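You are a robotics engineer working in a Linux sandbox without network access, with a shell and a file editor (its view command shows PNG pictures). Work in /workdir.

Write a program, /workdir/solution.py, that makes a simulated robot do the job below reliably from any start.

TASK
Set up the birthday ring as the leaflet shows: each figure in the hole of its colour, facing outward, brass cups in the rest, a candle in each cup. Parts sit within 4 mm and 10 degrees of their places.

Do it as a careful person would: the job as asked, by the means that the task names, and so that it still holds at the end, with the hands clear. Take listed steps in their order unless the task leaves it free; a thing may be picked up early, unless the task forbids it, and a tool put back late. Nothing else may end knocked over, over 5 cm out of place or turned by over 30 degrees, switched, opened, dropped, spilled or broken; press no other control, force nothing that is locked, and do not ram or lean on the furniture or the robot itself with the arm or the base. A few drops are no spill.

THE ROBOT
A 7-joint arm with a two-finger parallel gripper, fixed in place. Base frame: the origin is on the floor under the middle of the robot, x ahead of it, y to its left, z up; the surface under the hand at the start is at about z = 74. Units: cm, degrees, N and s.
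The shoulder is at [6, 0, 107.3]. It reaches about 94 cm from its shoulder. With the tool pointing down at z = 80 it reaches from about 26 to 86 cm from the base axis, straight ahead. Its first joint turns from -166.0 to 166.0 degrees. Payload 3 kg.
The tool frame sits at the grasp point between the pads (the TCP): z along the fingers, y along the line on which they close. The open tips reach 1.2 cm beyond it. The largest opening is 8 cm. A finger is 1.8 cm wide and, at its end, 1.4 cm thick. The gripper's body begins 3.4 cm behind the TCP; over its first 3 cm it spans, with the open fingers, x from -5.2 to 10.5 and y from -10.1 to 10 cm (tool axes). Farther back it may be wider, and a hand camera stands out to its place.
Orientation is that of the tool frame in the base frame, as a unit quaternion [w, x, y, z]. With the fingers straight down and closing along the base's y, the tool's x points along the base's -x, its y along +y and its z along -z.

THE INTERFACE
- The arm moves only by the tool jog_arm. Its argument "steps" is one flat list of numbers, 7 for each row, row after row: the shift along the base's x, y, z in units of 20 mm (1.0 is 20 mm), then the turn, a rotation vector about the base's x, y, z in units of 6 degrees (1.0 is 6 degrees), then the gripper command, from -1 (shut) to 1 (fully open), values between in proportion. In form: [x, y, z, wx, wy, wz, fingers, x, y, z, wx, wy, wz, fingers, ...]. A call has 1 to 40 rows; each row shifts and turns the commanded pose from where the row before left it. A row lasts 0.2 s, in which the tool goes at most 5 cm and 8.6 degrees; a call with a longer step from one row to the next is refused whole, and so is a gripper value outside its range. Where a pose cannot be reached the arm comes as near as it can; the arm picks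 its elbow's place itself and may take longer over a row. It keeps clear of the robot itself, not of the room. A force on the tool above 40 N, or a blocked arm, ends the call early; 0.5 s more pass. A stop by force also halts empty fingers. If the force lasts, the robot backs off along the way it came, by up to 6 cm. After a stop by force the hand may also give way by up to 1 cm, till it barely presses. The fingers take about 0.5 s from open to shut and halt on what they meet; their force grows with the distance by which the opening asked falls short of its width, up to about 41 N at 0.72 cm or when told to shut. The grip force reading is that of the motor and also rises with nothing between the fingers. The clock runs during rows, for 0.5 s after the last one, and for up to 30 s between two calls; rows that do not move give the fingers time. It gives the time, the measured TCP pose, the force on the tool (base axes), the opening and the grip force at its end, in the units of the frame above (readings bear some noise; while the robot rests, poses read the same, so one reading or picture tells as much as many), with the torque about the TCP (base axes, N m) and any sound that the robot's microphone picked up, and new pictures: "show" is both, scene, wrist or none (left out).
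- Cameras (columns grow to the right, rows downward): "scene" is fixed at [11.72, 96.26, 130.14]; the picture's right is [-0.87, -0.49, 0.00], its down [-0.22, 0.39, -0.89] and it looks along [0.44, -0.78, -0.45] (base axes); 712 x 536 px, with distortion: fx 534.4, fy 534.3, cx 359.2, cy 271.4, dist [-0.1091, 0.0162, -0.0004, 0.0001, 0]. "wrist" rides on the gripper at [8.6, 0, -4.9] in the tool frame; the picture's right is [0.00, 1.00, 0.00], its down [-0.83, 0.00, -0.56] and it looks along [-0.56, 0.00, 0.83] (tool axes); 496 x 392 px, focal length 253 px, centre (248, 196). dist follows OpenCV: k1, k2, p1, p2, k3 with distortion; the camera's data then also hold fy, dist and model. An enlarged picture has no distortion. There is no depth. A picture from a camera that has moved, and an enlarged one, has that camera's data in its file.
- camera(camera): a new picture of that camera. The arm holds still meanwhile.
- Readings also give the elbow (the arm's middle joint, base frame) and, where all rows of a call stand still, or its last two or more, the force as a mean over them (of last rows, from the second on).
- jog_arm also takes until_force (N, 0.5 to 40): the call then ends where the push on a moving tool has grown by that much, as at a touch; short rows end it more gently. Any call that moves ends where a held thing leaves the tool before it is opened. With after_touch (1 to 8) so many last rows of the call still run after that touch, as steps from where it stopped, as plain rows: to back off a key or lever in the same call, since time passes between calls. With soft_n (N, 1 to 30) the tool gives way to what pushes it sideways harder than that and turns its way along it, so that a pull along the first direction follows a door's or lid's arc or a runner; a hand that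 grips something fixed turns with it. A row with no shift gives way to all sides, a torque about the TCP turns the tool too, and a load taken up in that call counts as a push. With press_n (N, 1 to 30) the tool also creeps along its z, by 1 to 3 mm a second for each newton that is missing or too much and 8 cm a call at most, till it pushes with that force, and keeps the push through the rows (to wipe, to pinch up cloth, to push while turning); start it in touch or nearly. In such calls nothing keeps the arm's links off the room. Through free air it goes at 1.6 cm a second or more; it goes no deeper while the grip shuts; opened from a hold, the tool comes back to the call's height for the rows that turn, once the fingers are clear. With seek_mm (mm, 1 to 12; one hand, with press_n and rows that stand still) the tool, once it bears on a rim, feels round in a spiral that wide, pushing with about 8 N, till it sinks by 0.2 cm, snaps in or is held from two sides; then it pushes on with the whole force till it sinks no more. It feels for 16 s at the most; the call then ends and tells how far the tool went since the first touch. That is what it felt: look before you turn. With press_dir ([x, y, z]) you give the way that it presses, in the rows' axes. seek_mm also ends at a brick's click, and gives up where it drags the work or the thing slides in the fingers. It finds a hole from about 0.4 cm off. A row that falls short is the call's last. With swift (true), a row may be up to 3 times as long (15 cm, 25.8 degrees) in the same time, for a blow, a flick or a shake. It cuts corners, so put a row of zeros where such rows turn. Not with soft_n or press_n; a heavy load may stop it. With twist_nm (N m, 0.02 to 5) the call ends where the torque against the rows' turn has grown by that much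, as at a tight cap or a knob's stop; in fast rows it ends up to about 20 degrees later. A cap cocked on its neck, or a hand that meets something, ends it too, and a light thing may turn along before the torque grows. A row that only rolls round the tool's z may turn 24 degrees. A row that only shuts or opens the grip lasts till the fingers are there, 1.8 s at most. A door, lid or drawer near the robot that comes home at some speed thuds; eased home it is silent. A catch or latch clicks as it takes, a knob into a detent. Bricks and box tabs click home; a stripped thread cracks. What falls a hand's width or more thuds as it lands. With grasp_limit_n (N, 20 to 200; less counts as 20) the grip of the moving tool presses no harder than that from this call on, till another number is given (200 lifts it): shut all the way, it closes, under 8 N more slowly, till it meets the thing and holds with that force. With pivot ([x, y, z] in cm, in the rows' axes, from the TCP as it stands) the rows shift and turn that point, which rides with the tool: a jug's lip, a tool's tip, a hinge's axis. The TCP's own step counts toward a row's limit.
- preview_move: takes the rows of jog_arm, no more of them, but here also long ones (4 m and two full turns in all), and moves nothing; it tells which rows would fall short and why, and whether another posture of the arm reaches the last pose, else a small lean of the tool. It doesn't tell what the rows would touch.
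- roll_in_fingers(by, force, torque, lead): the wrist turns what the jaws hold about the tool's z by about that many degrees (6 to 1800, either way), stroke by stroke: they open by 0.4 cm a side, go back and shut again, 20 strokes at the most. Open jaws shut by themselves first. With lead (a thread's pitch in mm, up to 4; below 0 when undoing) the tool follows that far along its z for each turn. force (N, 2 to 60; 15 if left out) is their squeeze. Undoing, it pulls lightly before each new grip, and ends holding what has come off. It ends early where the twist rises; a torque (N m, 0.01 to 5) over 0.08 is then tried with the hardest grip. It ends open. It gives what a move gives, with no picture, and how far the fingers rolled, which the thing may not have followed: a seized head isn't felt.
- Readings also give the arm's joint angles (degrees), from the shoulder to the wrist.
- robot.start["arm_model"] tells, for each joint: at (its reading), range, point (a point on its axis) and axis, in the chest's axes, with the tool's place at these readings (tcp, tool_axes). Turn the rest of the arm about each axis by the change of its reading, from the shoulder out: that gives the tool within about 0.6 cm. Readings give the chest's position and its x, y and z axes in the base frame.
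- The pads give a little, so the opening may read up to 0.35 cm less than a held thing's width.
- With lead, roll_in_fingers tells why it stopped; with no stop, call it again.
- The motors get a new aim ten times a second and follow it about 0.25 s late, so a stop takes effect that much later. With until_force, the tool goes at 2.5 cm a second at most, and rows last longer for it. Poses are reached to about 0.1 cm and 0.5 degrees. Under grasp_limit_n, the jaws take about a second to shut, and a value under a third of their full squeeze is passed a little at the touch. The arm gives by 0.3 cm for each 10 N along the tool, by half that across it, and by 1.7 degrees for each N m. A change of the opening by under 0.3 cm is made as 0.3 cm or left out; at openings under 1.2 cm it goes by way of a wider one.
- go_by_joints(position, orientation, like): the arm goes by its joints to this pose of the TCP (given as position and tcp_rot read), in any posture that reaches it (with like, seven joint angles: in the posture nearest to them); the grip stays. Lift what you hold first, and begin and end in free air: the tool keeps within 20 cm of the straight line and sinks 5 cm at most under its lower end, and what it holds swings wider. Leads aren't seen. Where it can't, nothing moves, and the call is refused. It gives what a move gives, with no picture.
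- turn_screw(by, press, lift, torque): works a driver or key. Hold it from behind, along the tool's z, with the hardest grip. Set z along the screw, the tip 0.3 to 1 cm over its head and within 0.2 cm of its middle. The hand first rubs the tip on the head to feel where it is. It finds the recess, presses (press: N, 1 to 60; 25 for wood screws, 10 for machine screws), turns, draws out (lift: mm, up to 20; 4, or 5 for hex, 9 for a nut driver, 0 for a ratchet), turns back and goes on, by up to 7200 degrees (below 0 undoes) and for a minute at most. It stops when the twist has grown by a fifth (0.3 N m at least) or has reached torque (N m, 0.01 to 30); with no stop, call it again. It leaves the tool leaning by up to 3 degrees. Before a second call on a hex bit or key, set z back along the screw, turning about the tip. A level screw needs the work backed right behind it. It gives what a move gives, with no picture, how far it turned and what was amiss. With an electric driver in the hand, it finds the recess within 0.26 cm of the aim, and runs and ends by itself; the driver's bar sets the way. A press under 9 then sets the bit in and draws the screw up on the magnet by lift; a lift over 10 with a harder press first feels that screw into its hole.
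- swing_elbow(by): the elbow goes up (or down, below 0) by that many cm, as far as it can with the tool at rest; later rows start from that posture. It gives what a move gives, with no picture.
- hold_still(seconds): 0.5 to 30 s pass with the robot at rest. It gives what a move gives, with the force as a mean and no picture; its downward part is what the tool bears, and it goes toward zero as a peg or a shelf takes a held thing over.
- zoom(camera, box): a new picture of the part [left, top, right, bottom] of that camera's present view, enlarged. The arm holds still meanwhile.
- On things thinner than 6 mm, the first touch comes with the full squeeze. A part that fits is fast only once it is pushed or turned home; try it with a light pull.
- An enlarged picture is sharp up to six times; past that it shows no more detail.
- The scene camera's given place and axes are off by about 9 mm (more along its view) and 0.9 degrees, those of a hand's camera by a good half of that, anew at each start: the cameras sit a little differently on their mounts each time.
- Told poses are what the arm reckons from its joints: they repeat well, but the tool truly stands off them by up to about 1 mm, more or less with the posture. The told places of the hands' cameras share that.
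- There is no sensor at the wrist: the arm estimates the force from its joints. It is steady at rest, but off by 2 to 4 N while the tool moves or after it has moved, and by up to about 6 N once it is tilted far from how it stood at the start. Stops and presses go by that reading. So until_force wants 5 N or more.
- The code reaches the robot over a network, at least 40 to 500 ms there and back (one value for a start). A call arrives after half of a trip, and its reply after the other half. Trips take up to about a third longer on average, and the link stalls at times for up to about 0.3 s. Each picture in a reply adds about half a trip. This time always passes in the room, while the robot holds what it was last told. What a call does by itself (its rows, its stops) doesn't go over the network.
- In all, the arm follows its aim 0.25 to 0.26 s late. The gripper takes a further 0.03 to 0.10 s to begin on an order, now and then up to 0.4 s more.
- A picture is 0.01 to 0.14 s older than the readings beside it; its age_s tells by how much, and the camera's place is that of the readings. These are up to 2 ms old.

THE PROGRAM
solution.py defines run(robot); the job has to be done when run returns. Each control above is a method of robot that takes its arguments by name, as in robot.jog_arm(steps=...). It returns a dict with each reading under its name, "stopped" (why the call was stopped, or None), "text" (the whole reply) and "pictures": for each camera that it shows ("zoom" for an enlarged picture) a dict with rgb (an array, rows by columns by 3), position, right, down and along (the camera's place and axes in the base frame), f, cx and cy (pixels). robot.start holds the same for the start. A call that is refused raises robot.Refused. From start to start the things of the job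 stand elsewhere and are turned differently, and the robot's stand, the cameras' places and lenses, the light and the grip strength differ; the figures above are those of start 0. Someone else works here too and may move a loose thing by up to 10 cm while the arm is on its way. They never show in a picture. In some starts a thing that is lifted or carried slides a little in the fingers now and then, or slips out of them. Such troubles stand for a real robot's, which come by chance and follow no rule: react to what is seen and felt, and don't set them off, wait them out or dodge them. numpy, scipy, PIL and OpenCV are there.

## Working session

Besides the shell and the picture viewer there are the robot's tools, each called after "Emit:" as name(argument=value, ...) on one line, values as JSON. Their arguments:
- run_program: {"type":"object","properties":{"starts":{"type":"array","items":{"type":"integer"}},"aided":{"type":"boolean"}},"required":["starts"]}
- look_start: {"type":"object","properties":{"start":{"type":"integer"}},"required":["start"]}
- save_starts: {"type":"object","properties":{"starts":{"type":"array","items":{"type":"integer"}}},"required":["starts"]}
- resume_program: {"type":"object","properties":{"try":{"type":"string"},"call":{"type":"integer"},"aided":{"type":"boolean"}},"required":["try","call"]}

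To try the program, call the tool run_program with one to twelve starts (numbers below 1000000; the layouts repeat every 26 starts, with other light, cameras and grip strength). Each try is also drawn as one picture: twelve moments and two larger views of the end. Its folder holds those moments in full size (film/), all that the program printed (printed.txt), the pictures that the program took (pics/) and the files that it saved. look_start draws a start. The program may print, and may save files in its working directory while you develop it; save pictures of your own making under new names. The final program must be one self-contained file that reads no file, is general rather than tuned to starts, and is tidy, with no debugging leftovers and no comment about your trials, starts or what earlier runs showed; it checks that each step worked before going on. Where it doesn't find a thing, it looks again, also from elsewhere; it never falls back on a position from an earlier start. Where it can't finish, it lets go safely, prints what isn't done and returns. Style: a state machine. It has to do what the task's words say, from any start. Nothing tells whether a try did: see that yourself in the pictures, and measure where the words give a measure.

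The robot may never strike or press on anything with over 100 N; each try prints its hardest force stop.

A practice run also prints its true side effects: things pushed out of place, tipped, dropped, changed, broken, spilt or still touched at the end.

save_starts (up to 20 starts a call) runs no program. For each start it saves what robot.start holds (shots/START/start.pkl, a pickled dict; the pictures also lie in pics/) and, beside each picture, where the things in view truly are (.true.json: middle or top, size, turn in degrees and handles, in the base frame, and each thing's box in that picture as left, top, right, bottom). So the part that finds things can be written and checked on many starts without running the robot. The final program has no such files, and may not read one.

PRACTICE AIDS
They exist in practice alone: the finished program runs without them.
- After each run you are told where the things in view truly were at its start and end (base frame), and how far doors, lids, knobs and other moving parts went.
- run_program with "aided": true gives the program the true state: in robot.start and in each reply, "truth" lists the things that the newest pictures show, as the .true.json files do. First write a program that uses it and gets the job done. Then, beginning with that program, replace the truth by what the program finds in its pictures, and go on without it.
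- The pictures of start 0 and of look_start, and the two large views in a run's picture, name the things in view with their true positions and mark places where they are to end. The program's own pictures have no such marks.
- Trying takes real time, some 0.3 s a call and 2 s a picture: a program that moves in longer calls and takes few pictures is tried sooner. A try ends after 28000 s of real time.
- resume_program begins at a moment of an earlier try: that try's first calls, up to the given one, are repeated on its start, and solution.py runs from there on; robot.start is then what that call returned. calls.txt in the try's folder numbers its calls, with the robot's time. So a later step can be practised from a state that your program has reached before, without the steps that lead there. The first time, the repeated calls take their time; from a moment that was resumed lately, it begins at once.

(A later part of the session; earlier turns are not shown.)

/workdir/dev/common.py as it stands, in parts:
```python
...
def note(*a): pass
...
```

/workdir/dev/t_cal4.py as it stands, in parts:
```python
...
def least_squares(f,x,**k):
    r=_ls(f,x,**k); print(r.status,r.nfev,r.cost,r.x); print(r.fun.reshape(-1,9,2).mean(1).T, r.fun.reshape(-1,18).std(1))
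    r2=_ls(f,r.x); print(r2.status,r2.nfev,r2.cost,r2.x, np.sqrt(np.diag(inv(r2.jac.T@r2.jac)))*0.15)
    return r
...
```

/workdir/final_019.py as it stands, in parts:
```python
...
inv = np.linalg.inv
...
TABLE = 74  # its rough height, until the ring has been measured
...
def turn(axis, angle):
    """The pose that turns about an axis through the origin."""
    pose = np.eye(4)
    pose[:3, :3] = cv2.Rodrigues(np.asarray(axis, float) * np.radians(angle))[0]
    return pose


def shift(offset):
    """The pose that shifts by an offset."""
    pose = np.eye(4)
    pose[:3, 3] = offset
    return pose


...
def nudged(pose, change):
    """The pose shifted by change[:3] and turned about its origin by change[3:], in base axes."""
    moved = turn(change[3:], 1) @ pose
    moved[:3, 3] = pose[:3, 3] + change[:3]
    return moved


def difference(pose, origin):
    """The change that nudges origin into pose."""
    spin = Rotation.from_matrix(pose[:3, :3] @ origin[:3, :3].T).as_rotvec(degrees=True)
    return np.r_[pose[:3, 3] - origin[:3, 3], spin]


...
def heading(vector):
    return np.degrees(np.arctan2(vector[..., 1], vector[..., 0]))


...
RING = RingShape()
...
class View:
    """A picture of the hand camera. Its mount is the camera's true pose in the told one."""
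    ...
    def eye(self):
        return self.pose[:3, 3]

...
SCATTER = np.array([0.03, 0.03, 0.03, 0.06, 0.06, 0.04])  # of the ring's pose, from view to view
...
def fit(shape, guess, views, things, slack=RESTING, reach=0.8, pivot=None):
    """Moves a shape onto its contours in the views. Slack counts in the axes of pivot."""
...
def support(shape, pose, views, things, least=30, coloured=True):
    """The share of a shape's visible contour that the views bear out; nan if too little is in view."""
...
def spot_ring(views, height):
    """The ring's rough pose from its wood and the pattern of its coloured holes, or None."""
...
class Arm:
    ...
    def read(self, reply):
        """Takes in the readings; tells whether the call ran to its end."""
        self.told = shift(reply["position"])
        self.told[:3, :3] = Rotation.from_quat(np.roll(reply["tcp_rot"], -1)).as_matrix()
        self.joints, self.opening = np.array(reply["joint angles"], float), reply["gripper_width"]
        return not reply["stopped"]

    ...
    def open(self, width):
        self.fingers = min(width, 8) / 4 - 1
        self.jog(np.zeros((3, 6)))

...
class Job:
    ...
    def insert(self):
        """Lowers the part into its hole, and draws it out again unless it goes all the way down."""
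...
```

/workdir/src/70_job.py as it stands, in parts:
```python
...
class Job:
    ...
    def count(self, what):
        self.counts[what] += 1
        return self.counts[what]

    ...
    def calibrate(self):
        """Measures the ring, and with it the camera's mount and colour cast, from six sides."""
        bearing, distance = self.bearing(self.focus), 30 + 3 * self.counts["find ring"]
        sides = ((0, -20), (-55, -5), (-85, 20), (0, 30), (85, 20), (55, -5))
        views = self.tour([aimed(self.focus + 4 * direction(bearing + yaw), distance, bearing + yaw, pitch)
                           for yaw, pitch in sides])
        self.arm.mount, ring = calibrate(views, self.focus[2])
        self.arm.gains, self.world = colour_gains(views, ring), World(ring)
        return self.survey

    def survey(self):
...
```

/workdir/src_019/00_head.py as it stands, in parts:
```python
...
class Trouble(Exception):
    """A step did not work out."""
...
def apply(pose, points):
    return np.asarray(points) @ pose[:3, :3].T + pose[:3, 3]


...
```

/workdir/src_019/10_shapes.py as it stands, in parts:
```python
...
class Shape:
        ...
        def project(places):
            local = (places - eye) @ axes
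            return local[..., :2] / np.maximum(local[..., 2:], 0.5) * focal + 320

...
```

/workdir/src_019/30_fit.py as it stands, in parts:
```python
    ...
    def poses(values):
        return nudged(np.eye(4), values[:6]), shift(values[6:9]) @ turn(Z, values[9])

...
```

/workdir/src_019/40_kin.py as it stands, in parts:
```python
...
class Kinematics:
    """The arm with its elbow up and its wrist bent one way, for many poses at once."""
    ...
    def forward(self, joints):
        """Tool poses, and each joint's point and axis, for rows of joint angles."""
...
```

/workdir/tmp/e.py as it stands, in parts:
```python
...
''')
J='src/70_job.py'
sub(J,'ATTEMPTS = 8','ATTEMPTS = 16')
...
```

```bash
cd /workdir && cat runs/023_start331/notes.txt | cut -c1-200; cat src/20_view.py; grep -n '^def \|^class \|^    def ' src/30_fit.py; grep zoom runs/023_start331/calls.txt | cut -d' ' -f1 | tr '\n' ' '
```

```text
[0] -- find_ring None
[3] spot 5.68
[3] -- calibrate None
[19] spot 4.9
[19] spot 5.46
[19] spot 5.78
[19] spot 5.89
[19] spot 5.32
[19] calibration 5 [  -0.25   -1.2    -0.16   -0.06   -0.22    0.35   65.55    8.57   76.27 -173.31] 1.71 5.9
[19] TROUBLE the views of the ring do not agree
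[19] -- recover None
[19] -- find_ring None
[22] spot 5.99
[22] -- calibrate None
[38] spot 4.78
[38] spot 5.26
[38] spot 6.13
[38] spot 5.89
[38] spot 5.37
[38] calibration 5 [  -0.27   -1.2    -0.16   -0.07   -0.23    0.38   65.55    8.53   76.28 -173.35] 1.85 6.7
[38] TROUBLE the views of the ring do not agree
[38] -- recover None
[38] -- find_ring None
[41] spot 5.95
[41] -- calibrate None
[57] spot 4.85
[57] spot 5.4
[57] spot 5.94
[57] spot 5.82
[57] spot 5.34
[57] calibration 5 [  -0.27   -1.19   -0.2    -0.06   -0.22    0.37   65.54    8.52   76.31 -173.34] 1.91 7.11
[57] TROUBLE the views of the ring do not agree
[57] -- recover None
[57] -- find_ring None
[57] -- finish None
[58] real 85.5 cpu 7.57
# ---------------------------------------------------------------------------------- pictures

COLOURS = {  # ranges of hue and of saturation
    "blue": [(200, 240, 0.3, 2)], "green": [(85, 155, 0.22, 2)], "red": [(-6, 15, 0.42, 2)],
    "pink": [(-45, -5, 0.2, 2)], "yellow": [(39.5, 66, 0.46, 2)], "wax": [(32.5, 62, 0.48, 0.86)],
    "brass": [(24, 58, 0.69, 2), (35, 64, 0.53, 2)], "brown": [(19, 33, 0.3, 0.72)],
    "wood": [(22, 52, 0.24, 0.54)], "teal": [(160, 198, 0.3, 2)], "grey": [(-360, 360, -1, 0.25)]}


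class View:
    """A picture of the hand camera. Its mount is the camera's true pose in the told one."""

    def __init__(self, picture, mount, gains, opening):
        self.rgb, self.opening, self.tints = picture["rgb"], opening, {}
        self.hsv = cv2.cvtColor(cv2.GaussianBlur(self.rgb * np.float32(gains / 255), (0, 0), 0.7), cv2.COLOR_RGB2HSV)
        self.size = np.array(self.rgb.shape[1::-1])
        self.focal, self.centre = picture["f"], np.array([picture["cx"], picture["cy"]]) - 0.5
        self.told = frame([picture["right"], picture["down"], picture["along"]], picture["position"])
        self.tool = self.told @ inv(CAMERA_IN_TOOL)
        self.pose = self.told @ mount
        self.contrast = cv2.cvtColor(self.rgb.astype(np.float32) / 255, cv2.COLOR_RGB2Lab) * np.float32([0.6, 1, 1])

    @property
    def eye(self):
        return self.pose[:3, 3]

    def depth(self, points):
        return np.maximum((points - self.eye) @ self.pose[:3, 2], 0.5)

    def project(self, points):
        across = (points - self.eye) @ self.pose[:3, :2]
        return across * (self.focal / self.depth(points))[..., None] + self.centre

    def on_level(self, pixels, height):
        """Where the rays through these pixels meet a level plane."""
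        rays = (np.asarray(pixels) - self.centre) / self.focal @ self.pose[:3, :2].T + self.pose[:3, 2]
        return self.eye + rays * (height - self.eye[2]) / np.minimum(rays[..., 2:], -0.01)

    def frames(self, pixels, border=3):
        return ((pixels >= border) & (pixels <= self.size - 1 - border)).all(-1)

    def shows(self, points, things=()):
        """Which points are in the picture, and hidden neither by the fingers nor by these things."""
        seen = self.frames(self.project(points), 5)
        to_tool = inv(self.tool)
        seen &= ~behind(finger_boxes(self.opening), apply(to_tool, self.eye), apply(to_tool, points))
        rays = unit(points - self.eye)
        for thing in things:
            passing = norm(np.cross(rays, thing.middle - self.eye), axis=1)
            if thing.shape is not LEAFLET and (passing < thing.shape.radius + 0.5).any():
                to_thing = inv(thing.pose)
                seen &= ~thing.shape.hides(apply(to_thing, self.eye), apply(to_thing, points))
        return seen

    def tint(self, colour, leniency=0):
        """How surely each pixel has the colour, from 0 to 1."""
        if (colour, leniency) not in self.tints:
            hue, saturation = self.hsv[..., 0], self.hsv[..., 1]
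            within = [np.minimum(((last - first) / 2 - abs(wrapped(hue - (first + last) / 2))) / 4,
                                 np.minimum(saturation - palest, fullest - saturation) / 0.1)
                      for first, last, palest, fullest in COLOURS[colour]]
            self.tints[colour, leniency] = np.clip(0.5 + leniency + np.max(within, axis=0), 0, 1)
        return self.tints[colour, leniency]

    def silhouette(self, things):
        canvas = np.zeros(self.rgb.shape[:2], np.uint8)
        for thing in things:
            thing.shape.draw(canvas, lambda points: self.project(apply(thing.pose, points)))
        return canvas

    def outline(self, shape, pose, things, marks=True):
        """The visible points of a shape's contour (and marks), and their outward directions."""
        centre = apply(pose, shape.middle)
        if not self.frames(self.project(centre), -1.5 * shape.radius * self.focal / self.depth(centre)):
            return np.empty((2, 0, 3))
        points, outward = shape.contour(apply(inv(pose), self.eye), marks)
        points, outward = apply(pose, points), outward @ pose[:3, :3].T
        seen = self.shows(points, things)
        return points[seen], outward[seen]

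    def edges(self, points, outward, reach, colour=None):
        """Looks for an edge across each point, within reach (cm), or for the end of a colour.

        Returns the offsets to it in pixels (nan where there is none), and by how many pixels a
        point goes that way for each cm along the base's axes.
        """
        pixels = self.project(points)
        slopes = np.stack([self.project(points + 0.01 * axis) - pixels for axis in (X, Y, Z)], 1) * 100
        tangents = np.einsum("ni,nij->nj", np.cross(outward, points - self.eye), slopes)
        normals = unit(tangents[:, ::-1] * [-1, 1])
        width = max(2.0, reach * self.focal / np.median(self.depth(points)))
        offsets = np.arange(-np.ceil(width) - 2, width + 2.1, 0.5)
        lines = pixels[:, None] + normals[:, None] * offsets[:, None]
        if colour:
            strength = -30 * gaussian_filter1d(sample(self.tint(colour), lines), 2, axis=1, order=1)
        else:
            strength = norm(gaussian_filter1d(sample(self.contrast, lines), 1.4, axis=1, order=1), axis=2)
        before, here, after = strength[:, :-2], strength[:, 1:-1], strength[:, 2:]
        peaks = (here >= before) & (here > after) & (here > 0.7) & (abs(offsets[1:-1]) <= width)
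        best = np.arange(len(points)), (peaks * here / (1 + (offsets[1:-1] / width) ** 2)).argmax(1)
        fine = 0.25 * (before - after)[best] / ((before - 2 * here + after)[best] - 1e-6)
        return np.where(peaks[best], offsets[1:-1][best[1]] + fine, np.nan), np.einsum("nij,nj->ni", slopes, normals)


def sample(picture, pixels):
    """The picture's values at a table of pixel positions."""
    return cv2.remap(picture, pixels.astype(np.float32), None, cv2.INTER_LINEAR, borderMode=cv2.BORDER_REPLICATE)
12:def robust_step(slopes, offsets, scales, weights, pull, stiffness):
21:def edge_terms(view, shape, pose, things, reach, colour=None):
35:def fit(shape, guess, views, things, slack=RESTING, reach=0.8, pivot=None):
55:def support(shape, pose, views, things, least=30, coloured=True):
72:def rating(shape, pose, views, things):
77:def best_first(scored):
81:def remeasured(part, view, things):
87:def in_fingers(shape, guess, view):
91:    def rated(start, reach, slack=HELD):
107:def right_way_round(pose, views, things):
123:def resting_turns(shape):
135:def odd_turns(shape):
142:def settled(shape, orientation, level):
148:def guesses(shape, view, world, families):
179:def polished(shape, rated, views, things):
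188:def at_right_level(shape, rated, views, world):
201:def search(shape, views, world, odd):
241:def cells_around(point):
247:def mosaic(views, colour, cells, height):
256:def spot_ring(views, height):
260:    def coverage(colour, inner, outer):
277:def calibrate(views, height):
290:    def poses(values):
293:    def misses(values):
307:def colour_gains(views, ring):
315:def find_leaflet(views, ring, table):
324:    def scores(places, width):
346:def find_slabs(views, name, colour, height, cells, table):
359:def misfit(shape, pose, seat):
366:class World:
369:    def __init__(self, ring):
378:    def things(self):
381:    def besides(self, *left_out):
384:    def missing(self, shape):
387:    def loose(self, *shapes):
390:    def filled(self, shape, hole):
393:    def open_steps(self):
396:    def take_stock(self):
403:    def seat(self, shape, hole):
408:    def move_ring(self, pose):
413:    def on_table(self, point, margin):
416:    def has_room(self, shape, pose):
425:    def in_ring(self, shape, pose):
428:    def in_block(self, point):
432:    def chart(self, views):
449:    def track_ring(self, views):
459:    def update(self, views):
3 7 10 13 16 19 22 26 29 32 35 38 41 45 48 51 54 57 
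```

```bash
cd /workdir && sed -n '1,70p;241,314p' src/30_fit.py; sed -n '/^class Ring/,/^class /p' src/10_shapes.py; python3 dev/pics.py 3 430 023_start331:3,7,10,13,16,19; grep -h calibration runs/01[3-9]*/notes.txt runs/02*/notes.txt | awk '{print $(NF-1), $NF}' | tr '\n' ';'
```

```text
# ---------------------------------------------------------------------------------- fitting

RESTING = np.array([3, 3, 0.04, 0.4, 0.4, 40])  # how far a pose may give: shifts, then turns
LEVEL = np.array([3, 3, 0.08, 0.01, 0.01, 5])
SEATED = np.array([0.1, 0.1, 0.06, 1, 1, 15])
FREE = np.array([3, 3, 2, 30, 30, 40])
HELD = np.array([0.15, 0.1, 0.1, 2, 2, 2])
REACHES = (1.4, 1.0, 0.8, 0.6, 0.4, 0.3, 0.2, 0.12, 0.06)  # how far a fit looks for edges, stage by stage
SCATTER = np.array([0.03, 0.03, 0.03, 0.06, 0.06, 0.04])  # of the ring's pose, from view to view


def robust_step(slopes, offsets, scales, weights, pull, stiffness):
    """The change that explains most offsets, against a spring that draws it towards pull."""
    change = np.zeros(slopes.shape[1])
    for widening in (3, 2, 1.4, 1, 1):
        weighted = slopes.T * weights / (1 + ((offsets - slopes @ change) / (widening * scales)) ** 2) ** 2
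        change = np.linalg.solve(weighted @ slopes + stiffness, weighted @ offsets + stiffness @ pull)
    return change


def edge_terms(view, shape, pose, things, reach, colour=None):
    """Contour points with an edge near them: points, gradients, offsets, tolerances and weights."""
    points, outward = view.outline(shape, pose, things, marks=not colour)
    if len(points) < 8:
        return None
    offsets, gradients = view.edges(points, outward, reach, colour)
    found = np.isfinite(offsets)
    if colour and shape in FIGURES:
        found &= apply(inv(pose), points)[:, 2] > PEG - 0.05
    pixels_per_cm = norm(gradients, axis=1)
    weights = 25 / max(len(points), 50) / (0.3 + 0.008 * pixels_per_cm) ** 2
    return [values[found] for values in (points, gradients, offsets, 0.6 + 0.35 * reach * pixels_per_cm, weights)]


def fit(shape, guess, views, things, slack=RESTING, reach=0.8, pivot=None):
    """Moves a shape onto its contours in the views. Slack counts in the axes of pivot."""
    pivot = shift(apply(guess, shape.middle)) if pivot is None else pivot
    axes = np.kron(np.eye(2), pivot[:3, :3])
    stiffness = axes @ np.diag(1 / np.square(slack)) @ axes.T
    stages = [(width, shape.colour if width > 0.2 else None) for width in REACHES if width <= reach]
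    moved, relative = pivot, inv(pivot) @ guess
    for stage in stages:
        terms = list(filter(None, (edge_terms(view, shape, moved @ relative, things, *stage) for view in views)))
        if not terms:
            break
        points, gradients, *rest = map(np.concatenate, zip(*terms))
        slopes = np.hstack([gradients, np.radians(np.cross(points - moved[:3, 3], gradients))])
        moved = nudged(moved, robust_step(slopes, *rest, difference(pivot, moved), stiffness))
    pose = moved @ relative
    if shape in (CUP, CANDLE):  # keeps its roll, which no picture shows
        pose = pose @ turn(Z, -difference(pose, guess)[3:] @ pose[:3, 2])
    return pose


def support(shape, pose, views, things, least=30, coloured=True):
    """The share of a shape's visible contour that the views bear out; nan if too little is in view."""
    votes = []
    for view in views:
        points, outward = view.outline(shape, pose, things)
        if len(points) < 8:
            continue
        offsets, gradients = view.edges(points, outward, 0.11 if shape is CUP else 0.25)
        good = abs(offsets) < 0.7 + 0.045 * norm(gradients, axis=1)
        if shape.colour and coloured:
            inside = view.project(points[:, None] - outward[:, None] * np.array([[0.12], [0.25], [0.4]]))
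            bare = (apply(inv(pose), points)[:, 2] < PEG) & (shape in FIGURES)
            good &= bare | (sample(view.tint(shape.colour, 1), inside).max(1) > 0.5)
        votes.extend(good)
    return np.mean(votes) if len(votes) >= least else np.nan

def cells_around(point):
    """A level grid of points, half a cm apart."""
    side = span(-70, 70, 0.5)
    return grid(side, side, [0]).reshape(len(side), -1, 3) + point * [1, 1, 0]


def mosaic(views, colour, cells, height):
    """Which cells of a level grid have the colour in most views that frame them."""
    votes = 0
    for view in views:
        pixels = view.project(cells + height * Z)
        votes += view.frames(pixels) * (sample(view.tint(colour), pixels) - 0.45)
    return np.uint8(votes > 0)


def spot_ring(views, height):
    """The ring's rough pose from its wood and the pattern of its coloured holes, or None."""
    cells = cells_around(np.mean([view.on_level(view.size / 2, height) for view in views], axis=0))

    def coverage(colour, inner, outer):
        side = span(-outer, outer, 0.5)
        band = np.float32(abs(np.hypot(*np.meshgrid(side, side)) - (inner + outer) / 2) < (outer - inner) / 2)
        return cv2.filter2D(np.float32(mosaic(views, colour, cells, height)), -1, band / band.sum())

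    wood = coverage("wood", RING.INNER, RING.OUTER) - coverage("wood", 0, RING.INNER - 1)
    marks = [(hole, coverage(colour, 1, 2)) for hole, colour in zip(RING.HOLES, RING.COLOURS) if colour]
    best, most = None, 3.2
    for yaw in range(0, 360, 2):
        total = 2 * wood + sum(np.roll(mark, np.round(apply(turn(Z, yaw), -2 * hole)[:2]).astype(int), (0, 1))
                               for hole, mark in marks)
        if total.max() > most:
            best, most = shift(cells.reshape(-1, 3)[total.argmax()] + height * Z) @ turn(Z, yaw), total.max()
    note('spot', most)
    return best


def calibrate(views, height):
    """The camera's mount and the ring's pose that agree with views of the ring from several sides."""
    sightings = []
    for view in views:
        ring = spot_ring([view], height)
        if ring is not None:
            ring = fit(RING, ring, [view], (), [3, 3, 3, 3, 3, 9], 0.8)
            if support(RING, ring, [view], ()) > 0.6:
                sightings.append((view.told, ring))
    if len(sightings) < 4:
        raise Trouble("the ring was seen from too few sides")
    first = sightings[0][1]

    def poses(values):
        return nudged(np.eye(4), values[:6]), shift(values[6:9]) @ turn(Z, values[9])

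    def misses(values):
        mount, ring = poses(values)
        return np.ravel([difference(told @ mount @ inv(told) @ seen, ring) / SCATTER for told, seen in sightings])

    best = least_squares(misses, np.r_[np.zeros(6), first[:3, 3], heading(first[:3, 0])], loss="soft_l1")
    note('calibration', len(sightings), best.x, np.mean(abs(best.fun)), abs(best.fun).max())
    if np.sum(abs(best.fun).reshape(-1, 6).max(1) < 5) < 4:
        raise Trouble("the views of the ring do not agree")
    mount, ring = poses(best.x)
    for view in views:
        view.pose = view.told @ mount
    return mount, ring


def colour_gains(views, ring):
    """Gains for red, green and blue that give the ring's bare wood its usual colour."""
    bare = apply(ring @ turn(Z, 20), RING.HOLES)
    wood = np.median(np.vstack([sample(view.rgb, view.project(bare)[None])[0] for view in views]), axis=0)
    gains = np.array([1, 0.84, 0.625]) / wood
    return gains / gains[1]


class RingShape(Shape):
    """The ring, with its origin in the middle of its top and its x axis through the blue hole."""

    COLOURS = ("blue", None, "red", None, "green", "yellow", None, "pink", None)
    HOLES = 10 * circle(9)
    INNER, OUTER, THICKNESS = 7.5, 12.5, 2.06

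    def __init__(self):
        radii = span(self.INNER, self.OUTER, 0.3)
        super().__init__("ring", None, [(self.OUTER, -self.THICKNESS), (self.OUTER, 0)])
        self.cloud = (radii[:, None, None] * circle(240)).reshape(-1, 3)
        self.middle = np.zeros(3)
        circles = [(hole, 0.86, 24) for hole in self.HOLES] + [(0, self.INNER, 60), (0, self.OUTER, 90)]
        circles += [(hole, 1.975, 32) for hole, colour in zip(self.HOLES, self.COLOURS) if colour]
        self.points = np.vstack([centre + radius * circle(count) for centre, radius, count in circles])
        self.tangents = np.cross(Z, np.vstack([circle(count) for _, _, count in circles]))

    def contour(self, eye, marks):
        return self.points, unit(np.cross(self.tangents, self.points - eye))

    def holds(self, points):
        """Which points are inside the wood."""
        radii = norm(points[:, :2], axis=1)
        to_hole = norm(points[:, None, :2] - self.HOLES[:, :2], axis=2).min(1)
        return (points[:, 2] < -0.15) & (radii > self.INNER) & (radii < self.OUTER) & (to_hole > 1.1)

    def hides(self, eye, points):
        crossing = norm((eye + (points - eye) * eye[2] / (eye[2] - points[:, 2:]))[:, :2], axis=1)
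        return (points[:, 2] < 0.1) & (crossing > self.INNER - 0.1) & (crossing < self.OUTER + 0.1)


class Thing:
0.48 1.42;0.75 2.87;0.43 1.82;0.67 3.31;0.23 0.73;0.23 0.71;0.36 1.25;0.45 1.44;0.55 1.97;0.39 1.37;0.58 1.83;0.32 0.81;0.4 2.6;0.43 1.41;0.61 1.81;0.25 0.58;0.97 5.52;0.44 1.19;0.42 1.04;0.59 2.48;0.4 1.89;0.79 2.39;0.51 2.23;0.37 1.52;0.65 2.67;0.76 3.01;0.31 0.98;0.41 1.74;0.3 0.71;0.34 1.01;0.64 1.99;0.75 1.66;0.27 0.99;0.33 1.25;0.74 2.89;0.18 0.56;0.42 1.94;0.45 1.52;0.3 0.96;0.5 1.05;0.52 1.83;0.51 1.93;1.71 5.9;1.85 6.7;1.91 7.11;0.43 1.58;
```

View /workdir/tmp/a.png

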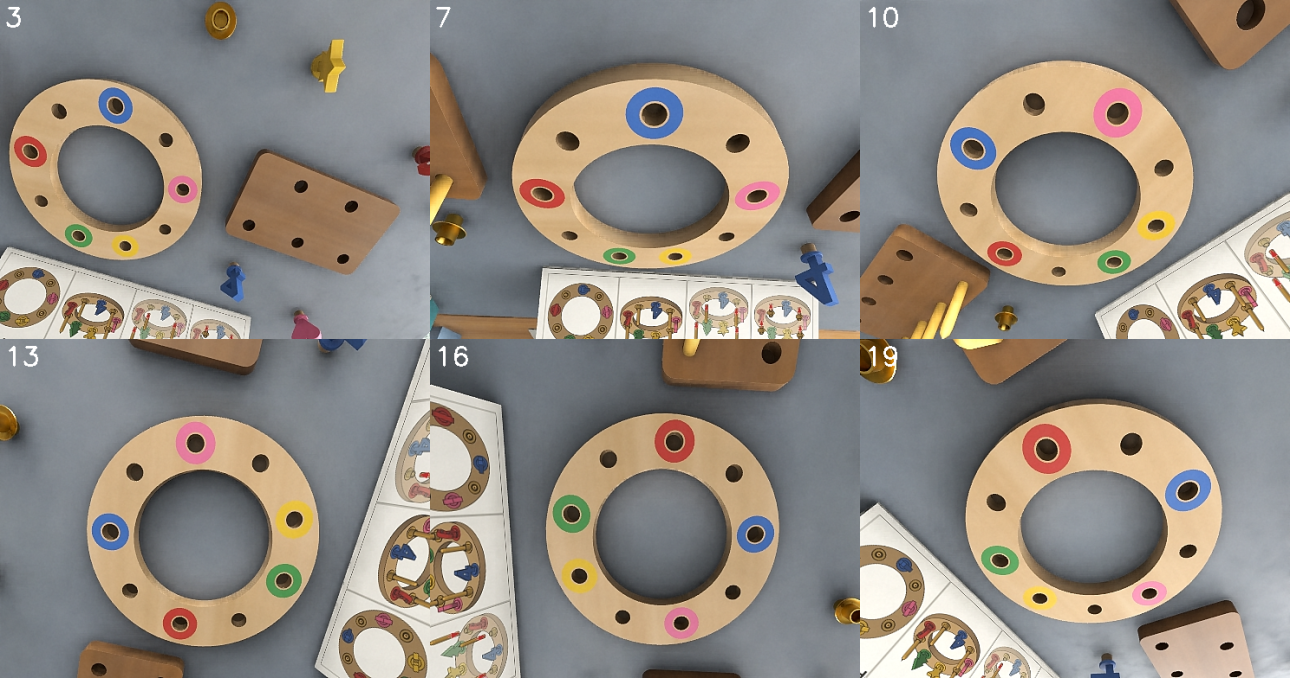

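```bash
cd /workdir && cat > dev/t_cal.py <<'P'
import sys,pickle,glob,os,numpy as np
sys.path.insert(0,'/workdir')
import final_019 as S
from final_019 import *
np.set_printoptions(precision=2,suppress=True,linewidth=200)
def load(r,limit=60):
    out=[];n=-1
    with open(f'/workdir/runs/{r}/log.pkl','rb') as h:
        while n<limit:
            try: name,kw,o=pickle.load(h)
            except EOFError: break
            if isinstance(o,str): continue
            n+=1; out.append((n,name,kw,o))
    return out
def sightings(r):
    notes=open(f'/workdir/runs/{r}/notes.txt').read().splitlines()
    a=int([l for l in notes if '-- calibrate' in l][0].split(']')[0][1:]); b=int([l for l in notes if '] calibration' in l][0].split(']')[0][1:])
    res=[]
    for n,name,kw,o in load(r,b):
        if 'joint angles' in o: last=o
        if name=='zoom' and n>a:
            v=View(o['pictures']['zoom'],np.eye(4),np.ones(3),8)
            ring=spot_ring([v],TABLE+RING.THICKNESS)
            if ring is None: continue
            ring=fit(RING,ring,[v],(),[3,3,3,3,3,9],0.8)
            res.append((n,o['pictures']['zoom'],v.told,ring,support(RING,ring,[v],()),np.array(last['joint angles'])))
    return res
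if __name__=='__main__':
    from multiprocessing import Pool
    runs=[f.split('/')[-2] for f in sorted(glob.glob('/workdir/runs/0[12]*/notes.txt')) if int(f.split('/')[-2][:3])>=13 and '] calibration' in open(f).read()]
    with Pool(4) as p: D=dict(zip(runs,p.map(sightings,runs)))
    pickle.dump(D,open('/workdir/tmp/cal.pkl','wb'))
    for n,pic,told,ring,s,j in D['023_start331']:
        print(n,round(s,2),difference(ring,shift([65.7,8.8,76.05])@turn(Z,-173.3)),j,pic['f'],pic['cx'],pic['cy'])
    st=load('023_start331',0)[0][3]; print({k:v for k,v in st['pictures']['wrist'].items() if k!='rgb'}, st['chest axes'], st['chest position'])
P
python3 dev/t_cal.py; cat > dev/t_cal2.py <<'P'
from t_cal import *
D=pickle.load(open('/workdir/tmp/cal.pkl','rb'))
for r,L in D.items():
    L=[l for l in L if l[4]>0.6]; first=L[0][3]; o=[]
    for tilt in (0,1):
        def misses(v):
            mount=nudged(np.eye(4),v[:6]); ring=nudged(turn(Z,v[9]),np.r_[v[6:9],tilt*v[10:12],0])
            return np.r_[np.ravel([difference(t@mount@inv(t)@s,ring)/SCATTER for _,_,t,s,_,_ in L]),v[10:12]/10]
        b=least_squares(misses,np.r_[np.zeros(6),first[:3,3],heading(first[:3,0]),0,0],loss='soft_l1'); o.append(b)
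    if abs(o[0].fun[:-2]).mean()>0.62: print(r,len(L),[round(abs(b.fun[:-2]).mean(),2) for b in o],o[0].x[:9],o[1].x[6:])
    if r=='023_start331':
        for b in o: print(b.fun[:-2].reshape(-1,6)*SCATTER)
P
cd dev && python3 t_cal2.py
```

```text
7 0.97 [ 0.58  0.37  1.02 -0.2   0.04  0.46] [ 15.4  -2.3  -7.3 152.2  -1.3  10.1   1.1] 340.9 248.0 264.2
10 0.92 [ 0.82 -0.74  0.87 -0.34 -0.04  0.37] [ 15.6  10.3   0.  121.   -6.   46.7  66.4] 340.9 248.0 264.2
13 0.97 [ 0.44 -1.33  0.35 -0.26 -0.06  0.41] [  3.5  18.4  -2.6 104.   22.7  64.   66.5] 340.9 248.0 264.2
16 0.97 [-0.45  0.87  0.41 -0.28  0.15  0.25] [ 12.5  18.4   3.3 103.8 -22.9  64.1 -66.3] 340.9 248.0 264.2
19 1.0 [-0.02  0.86  0.82 -0.2   0.13  0.42] [ -0.4  10.2   1.3 121.3   5.7  46.2 -66.2] 340.9 248.0 264.2
{'position': array([ 41.32,  17.98, 109.01]), 'right': array([-0.  ,  1.  , -0.01]), 'down': array([0.83, 0.01, 0.56]), 'along': array([ 0.56, -0.  , -0.83]), 'f': 253.0, 'cx': 248.0, 'cy': 196.0, 'age_s': 0.037} [[1.0, -0.0004, 0.0], [0.0004, 1.0, 0.0], [0.0, 0.0, 1.0]] [0.01, -0.02, 107.3]
014_start1 6 [np.float64(0.75), np.float64(0.49)] [-0.72  0.09  0.52  0.4  -0.21  0.04 65.05  8.27 76.09] [ 65.05   8.26  76.09 177.22   0.12  -0.06]
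014_start13 5 [np.float64(0.67), np.float64(0.29)] [ -0.16  -0.1    0.77   0.19  -0.12  -0.19  67.55 -10.4   76.14] [ 67.55 -10.4   76.14 168.77   0.17  -0.04]
016_start113 6 [np.float64(0.97), np.float64(0.42)] [ 0.02  0.57 -0.3   0.31  0.44 -0.15 61.22  9.91 76.07] [ 61.22   9.91  76.08 -94.86  -0.01   0.25]
016_start129 6 [np.float64(0.79), np.float64(0.51)] [-0.38  0.54 -0.49 -0.43  0.15 -0.4  63.61 12.6  76.13] [ 63.61  12.6   76.13 178.88   0.12   0.03]
017_start212 6 [np.float64(0.65), np.float64(0.36)] [ 0.22  0.29  0.13  0.19  0.03  0.06 65.01 16.34 76.15] [  65.01   16.34   76.15 -178.08    0.1    -0.08]
017_start215 6 [np.float64(0.76), np.float64(0.48)] [-0.25 -0.12  0.   -0.08 -0.12 -0.2  63.94 14.96 76.15] [ 63.94  14.96  76.15 178.45   0.03   0.14]
017_start227 6 [np.float64(0.64), np.float64(0.46)] [ 0.01  0.13 -0.02  0.05 -0.02 -0.14 65.63  8.76 76.06] [  65.63    8.76   76.06 -173.34   -0.08   -0.05]
017_start230 5 [np.float64(0.75), np.float64(0.49)] [ -0.03  -0.16   0.02   0.04   0.25  -0.56  52.19 -40.07  76.24] [ 52.19 -40.07  76.24 135.1    0.09  -0.05]
020_start104043 5 [np.float64(0.74), np.float64(0.4)] [ 0.3   0.27  0.09 -0.3   0.15  0.46 56.46  4.47 76.16] [ 56.46   4.47  76.16 176.12  -0.07   0.14]
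023_start331 5 [np.float64(1.71), np.float64(1.02)] [-0.25 -1.2  -0.16 -0.06 -0.22  0.35 65.55  8.57 76.27] [  65.55    8.56   76.28 -172.93   -0.29    0.05]
[[-0.03  0.14 -0.07 -0.04 -0.    0.08]
 [ 0.02 -0.01  0.03 -0.35 -0.12 -0.03]
 [-0.03 -0.03 -0.   -0.35  0.05  0.02]
 [ 0.13 -0.03  0.05 -0.2   0.02 -0.14]
 [-0.01  0.04 -0.02 -0.11  0.15  0.01]]
[[-0.03  0.15 -0.06  0.01  0.01  0.03]
 [ 0.02 -0.01  0.03 -0.09  0.   -0.03]
 [-0.03 -0.03 -0.    0.04 -0.01  0.05]
 [ 0.13 -0.03  0.05 -0.01 -0.01 -0.11]
 [-0.01  0.04 -0.02  0.02  0.01  0.01]]
```

```bash
cd /workdir/dev && cat > t_cal3.py <<'P'
from t_cal import *
D=pickle.load(open('/workdir/tmp/cal.pkl','rb'))
def one(r):
    L=[l for l in D[r] if l[4]>0.6]; first=L[0][3]
    K=Kinematics(load(r,0)[0][3])
    J=np.array([l[5] for l in L]); F0=K.forward(J)[0]
    # sensitivity of the seen pose to f, cx, cy
    sens=[]
    for n,pic,t,s,_,_ in L:
        v=View(pic,np.eye(4),np.ones(3),8); P=apply(s,RING.points); px=v.project(P)
        A=np.stack([(v.project(apply(nudged(s,0.01*e),RING.points))-px).ravel()*100 for e in np.eye(6)],1)
        B=np.stack([((px-v.centre)*0.01).ravel(),np.tile([1,0],len(px)),np.tile([0,1],len(px))],1)
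        sens.append(np.linalg.lstsq(A,B,rcond=None)[0])
    out=[]
    for tilt,lens,joint in ((0,0,0),(1,0,0),(1,1,0),(0,0,1)):
        def misses(v):
            mount=nudged(np.eye(4),v[:6]); ring=nudged(turn(Z,v[9]),np.r_[v[6:9],tilt*v[10:12],0])
            E=K.forward(J+joint*v[15:22])[0]@inv(F0)
            return np.r_[np.ravel([difference(e@l[2]@mount@inv(l[2])@nudged(l[3],lens*k@v[12:15]),ring)/SCATTER for l,k,e in zip(L,sens,E)]),v[10:12]/10,v[12:15]/[2,1,1],v[15:22]/0.15]
        b=least_squares(misses,np.r_[np.zeros(6),first[:3,3],heading(first[:3,0]),np.zeros(12)],loss='soft_l1'); out.append((round(float(abs(b.fun[:-12]).mean()),2),b.x))
    return out
from multiprocessing import Pool
with Pool(4) as p: R=dict(zip(D,p.map(one,list(D))))
print(np.mean([[x[0] for x in o] for o in R.values()],0), 'z sd',np.std([[x[1][8] for x in o] for o in R.values()],0),'z mean',np.mean([[x[1][8] for x in o] for o in R.values()],0))
for r,o in R.items():
    if o[0][0]>0.7: print(r,[x[0] for x in o],'lens',o[2][1][12:15],o[2][1][6:9],'joints',o[3][1][15:],o[3][1][6:9])
print(R['023_start331'][2][1][:6],R['023_start331'][3][1][:6])
print('mount sd',np.std([o[0][1][:6] for o in R.values()],0), 'tilt sd',np.std([o[1][1][10:12] for o in R.values()],0))
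P
python3 t_cal3.py; sed -n '359,481p' ../src/30_fit.py
```

```text
[0.5  0.34 0.32 0.28] z sd [0.04 0.04 0.04 0.04] z mean [76.16 76.16 76.16 76.15]
014_start1 [0.75, 0.49, 0.44, 0.31] lens [0.52 0.14 0.55] [65.05  8.27 76.11] joints [ 0.   -0.04 -0.06  0.07 -0.09  0.05 -0.  ] [64.98  8.15 76.1 ]
016_start113 [0.97, 0.42, 0.4, 0.38] lens [-0.21  0.1  -0.32] [61.22  9.91 76.07] joints [-0.   -0.17  0.01 -0.04 -0.05 -0.03 -0.  ] [61.37  9.92 76.25]
016_start129 [0.79, 0.51, 0.49, 0.31] lens [ 0.14 -0.07  0.4 ] [63.61 12.6  76.14] joints [-0.   -0.   -0.07  0.01 -0.12 -0.01 -0.  ] [63.64 12.48 76.11]
017_start215 [0.76, 0.48, 0.44, 0.39] lens [-0.36  0.23  0.21] [63.94 14.96 76.13] joints [-0.   -0.07 -0.06 -0.03 -0.05 -0.03  0.  ] [64.05 14.89 76.24]
017_start230 [0.75, 0.49, 0.49, 0.28] lens [-0.34  0.09 -0.28] [ 52.19 -40.07  76.23] joints [ 0.    0.04 -0.01  0.02 -0.11 -0.08 -0.  ] [ 52.17 -40.12  76.17]
020_start104043 [0.74, 0.4, 0.41, 0.41] lens [ 0.17 -0.08  0.04] [56.46  4.47 76.17] joints [ 0.   -0.07 -0.06 -0.05  0.05 -0.03  0.  ] [56.57  4.45 76.2 ]
023_start331 [1.71, 1.02, 0.95, 0.27] lens [-0.88  0.22 -0.94] [65.55  8.56 76.22] joints [-0.    0.07  0.05  0.01  0.3  -0.2   0.  ] [65.65  8.78 76.1 ]
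[-0.32 -1.17 -0.38 -0.11 -0.11 -0.04] [-0.22 -1.21 -0.04  0.06 -0.2   0.2 ]
mount sd [0.3  0.33 0.57 0.34 0.31 0.29] tilt sd [0.08 0.06]
def misfit(shape, pose, seat):
    """How far a part is from a seat: as a distance, and as an angle that ignores its symmetries."""
    relative = inv(seat) @ pose
    twist = 0 if shape.round else wrapped(heading(relative[:3, 0]), 360 if shape is NUMBER else 180)
    return norm(apply(relative, shape.middle[2] * Z) - shape.middle[2] * Z), np.hypot(lean(relative), twist)


class World:
    """What is known to be on the table."""

    def __init__(self, ring):
        self.ring = Thing(RING, ring)
        self.table = ring[2, 3] - RING.THICKNESS
        self.parts, self.slabs, self.leaflet = [], [], None
        self.border = np.float32((self.ring.middle + 70 * circle(12))[:, :2])
        self.spots = np.empty((0, 3))
        self.leads = {shape: [] for shape in PARTS}  # poses that call for a closer look

    @property
    def things(self):
        return [thing for thing in (self.ring, *self.slabs, self.leaflet, *self.parts) if thing]

    def besides(self, *left_out):
        return [thing for thing in self.things if thing not in left_out]

    def missing(self, shape):
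        return PARTS[shape] - sum(part.shape is shape for part in self.parts)

    def loose(self, *shapes):
        return [part for part in self.parts if part.shape in shapes and part.hole is None]

    def filled(self, shape, hole):
        return any(part.shape is shape and part.hole == hole for part in self.parts)

    def open_steps(self):
        return [step for step in STEPS if not self.filled(*step)]

    def take_stock(self):
        """Notes which parts sit well at which holes."""
        for part in self.parts:
            holes = [hole for shape, hole in STEPS if shape is part.shape
                     and np.less(misfit(shape, part.pose, self.seat(shape, hole)), TOLERANCE).all()]
            part.hole = holes[0] if holes else None

    def seat(self, shape, hole):
        """The pose of a part that sits at a hole and faces outward."""
        bottom = RING.HOLES[hole] + (CUP_FLOOR * (shape is CANDLE) - PEG) * Z
        return self.ring.pose @ shift(bottom) @ turn(Z, heading(bottom) + 90)

    def move_ring(self, pose):
        change = pose @ inv(self.ring.pose)
        for thing in [self.ring] + [part for part in self.parts if part.hole is not None]:
            thing.pose = change @ thing.pose

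    def on_table(self, point, margin):
        return cv2.pointPolygonTest(self.border, point[:2].tolist(), True) > -margin

    def has_room(self, shape, pose):
        """Whether a part could be there: on the table, apart from the others, not behind the leaflet."""
        middle, cloud = apply(pose, shape.middle), apply(pose, shape.cloud)
        if not (self.on_table(middle, 2) and -0.5 < cloud[:, 2].min() - self.table < 4):
            return False
        if self.leaflet and (abs(apply(inv(self.leaflet.pose), middle)[:2] - [30, 0]) < [29, 21]).all():
            return False
        return all(norm(part.middle - middle) > 2 for part in self.parts)

    def in_ring(self, shape, pose):
        return RING.holds(apply(inv(self.ring.pose) @ pose, shape.cloud)).mean() > 0.1

    def in_block(self, point):
        return any((abs(apply(inv(thing.pose), point)) < thing.shape.cloud.max(0)).all()
                   for thing in self.slabs if thing.shape.name == "block")

    def chart(self, views):
        """Finds the table's border and spots well inside it, the leaflet, the blocks and the present."""
        cells = cells_around(self.ring.middle)
        grey = cv2.erode(mosaic(views, "grey", cells, self.table), disc(1))
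        _, labels, boxes, _ = cv2.connectedComponentsWithStats(grey)
        if len(boxes) > 1:
            bare = labels == 1 + boxes[1:, 4].argmax()
            self.border = cv2.convexHull(np.float32(cells[bare][:, :2]))
            room = cv2.distanceTransform(np.uint8(bare), cv2.DIST_L2, 3) / 2
            self.spots = cells[::10, ::10][room[::10, ::10] > 7]
        leaflet = find_leaflet(views, self.ring.pose, self.table)
        slabs = [*find_slabs(views, "block", "brown", 2.05, cells, self.table),
                 *find_slabs(views, "present", "teal", 7.1, cells, self.table)]
        self.slabs = [thing for thing in slabs if self.on_table(thing.middle, 0)]
        if leaflet is not None:
            self.leaflet = Thing(LEAFLET, leaflet)

    def track_ring(self, views):
        """Follows the ring in the views, unless one of them shows that it is not there."""
        things = self.besides(self.ring)
        pose = fit(RING, self.ring.pose, views, things, LEVEL, 0.4)
        there = not any(support(RING, pose, [view], things) < 0.5 for view in views)
        note('ring', np.array([support(RING, pose, [view], things) for view in views]), difference(pose, self.ring.pose))
        if there:
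            self.move_ring(pose)
        return there

    def update(self, views):
        """Finds the ring anew, forgets the parts that are gone, and searches for all that are missing."""
        if support(RING, self.ring.pose, views, self.besides(self.ring), 100) < 0.65:
            pose = spot_ring(views, self.ring.pose[2, 3])
            pose = fit(RING, self.ring.pose if pose is None else pose, views, (), LEVEL)
            note('ring anew', support(RING, pose, views, ()), difference(pose, self.ring.pose))
            if support(RING, pose, views, ()) > 0.5:
                self.move_ring(pose)
        for part in list(self.parts):
            others = self.besides(part)
            pose = fit(part.shape, part.pose, views, others, RESTING if part.hole is None else SEATED, 0.2)
            score = support(part.shape, pose, views, others, 60)
            if score < (0.62 if part.hole is None else 0.45):
                note('gone', part.shape.name, part.middle, score)
                self.parts.remove(part)
            elif score > 0.72:
                part.pose = pose
                if part.hole is not None: note('seated', part.shape.name, score, np.array(misfit(part.shape, pose, self.seat(part.shape, part.hole))))
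        for shape in filter(self.missing, PARTS):
            search(shape, views, self, odd=False)
        for shape in PARTS:
            self.leads[shape] = search(shape, views, self, odd=True)[:12] if self.missing(shape) else []
        self.take_stock()
```

```bash
cd /workdir && python3 - <<'P'
def sub(f,a,b):
    s=open(f).read(); assert s.count(a)==1,(a,s.count(a)); open(f,'w').write(s.replace(a,b))
f='src/30_fit.py'
sub(f,'''    if len(sightings) < 4:
        raise Trouble("the ring was seen from too few sides")
    first = sightings[0][1]
''','')
sub(f,'''    best = least_squares(misses, np.r_[np.zeros(6), first[:3, 3], heading(first[:3, 0])], loss="soft_l1")
    note('calibration', len(sightings), best.x, np.mean(abs(best.fun)), abs(best.fun).max())
    if np.sum(abs(best.fun).reshape(-1, 6).max(1) < 5) < 4:
        raise Trouble("the views of the ring do not agree")
    mount, ring = poses(best.x)
    for view in views:
        view.pose = view.told @ mount
    return mount, ring
''','''    while len(sightings) >= 4:
        first = sightings[0][1]
        best = least_squares(misses, np.r_[np.zeros(6), first[:3, 3], heading(first[:3, 0])], loss="soft_l1")
        note('calibration', len(sightings), best.x, np.mean(abs(best.fun)), abs(best.fun).max())
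        if abs(best.fun).max() < 16:  # leaves room for the errors in the arm's joints
            return poses(best.x)
        del sightings[abs(best.fun).argmax() // 6]
    raise Trouble("too few views of the ring agree")
''')
sub('src/70_job.py','''        self.arm.mount, ring = calibrate(views, self.focus[2])
''','''        self.arm.mount, ring = calibrate(views, self.focus[2])
        for view in views:
            view.pose = view.told @ self.arm.mount
''')
P
dev/build.sh; dev/n.sh 023_start315 | grep -B5 -A8 TROUBLE | cut -c1-130; for r in runs/023*; do dev/n.sh ${r#runs/} | grep -B1 'press' | grep -v '^--' | sed -e 's/STOP/\n   STOP/' | cut -c1-100 | tr '\n' ' ' | sed -e 's/\(press s[a-z]* [^]]*\]\)/\1\n/g'; done
```

```text
1769 lines
[199] plan cup [40.92 25.98 75.58] 0.34 [1.8 4.5 0. 1.] tilt 9.98 10.0 True
[206] pre 0.95 [-0.01 -0.01 0.05 0.27 0.03 0.]
[206] mouth [0.4]
[207] at grip [0. 0.01 0.01 -0.09 -0.25 -0.02]
[208] width 0.0 1.8
[209] TROUBLE the fingers did not close squarely on the cup
[220] seated toadstool 0.93 [0.05 0.88]
[220] seated number 0.92 [0.09 0.47]
[220] seated cup 0.88 [0.06 0.47]
[220] found cup 0.97 [31.35 24.18 75.58] 0.03 0.0 False
[220] mouth [0.46 0.45 1.07]
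[220] plan cup [31.34 24.18 75.58] 0.07 [1.8 4.5 0. 1.] tilt 15.07 15.0 True
[225] pre 0.94 [0.01 -0.04 0.05 -0.26 0.08 -0.]
[225] mouth [0.68]
[194]     STOP 6: force [52.37, 35.78, 79.47] [1.3, -1.0, 2.0] 1.75 [194] press soft [0.12 -0.06 1.14 -0.13 -0.1 0.29]
 [195]     STOP 10: sank [52.62, 35.6, 78.16] [0.0, -0.3, 1.7] 1.73 [195] press seek [0.37 -0.24 -0.17 0.08 -0.25 1.31]
 [177] insert [-0.05 -0.01 1.17 -0.07 0.06 -0.24] [178] press soft [0.01 -0.01 -0.12 -0.48 0.3 0.73]
 [229] insert [-0.04 -0.01 1.2 0.13 -0.04 0.06] [230] press soft [-0.03 0.01 -0.03 -0.01 0.06 -0.05]
 [153]     STOP 14: force [64.25, 11.03, 80.0] [-1.4, 1.6, 2.3] 1.15 [153] press soft [-0.03 0. 0.1 0.14 -0.08 0.38]
 [203] insert [-0.04 0.06 1.17 0.02 0.27 0.14] [204] press soft [0.02 0.09 -0.08 -0.6 1.14 1.38]
 
```

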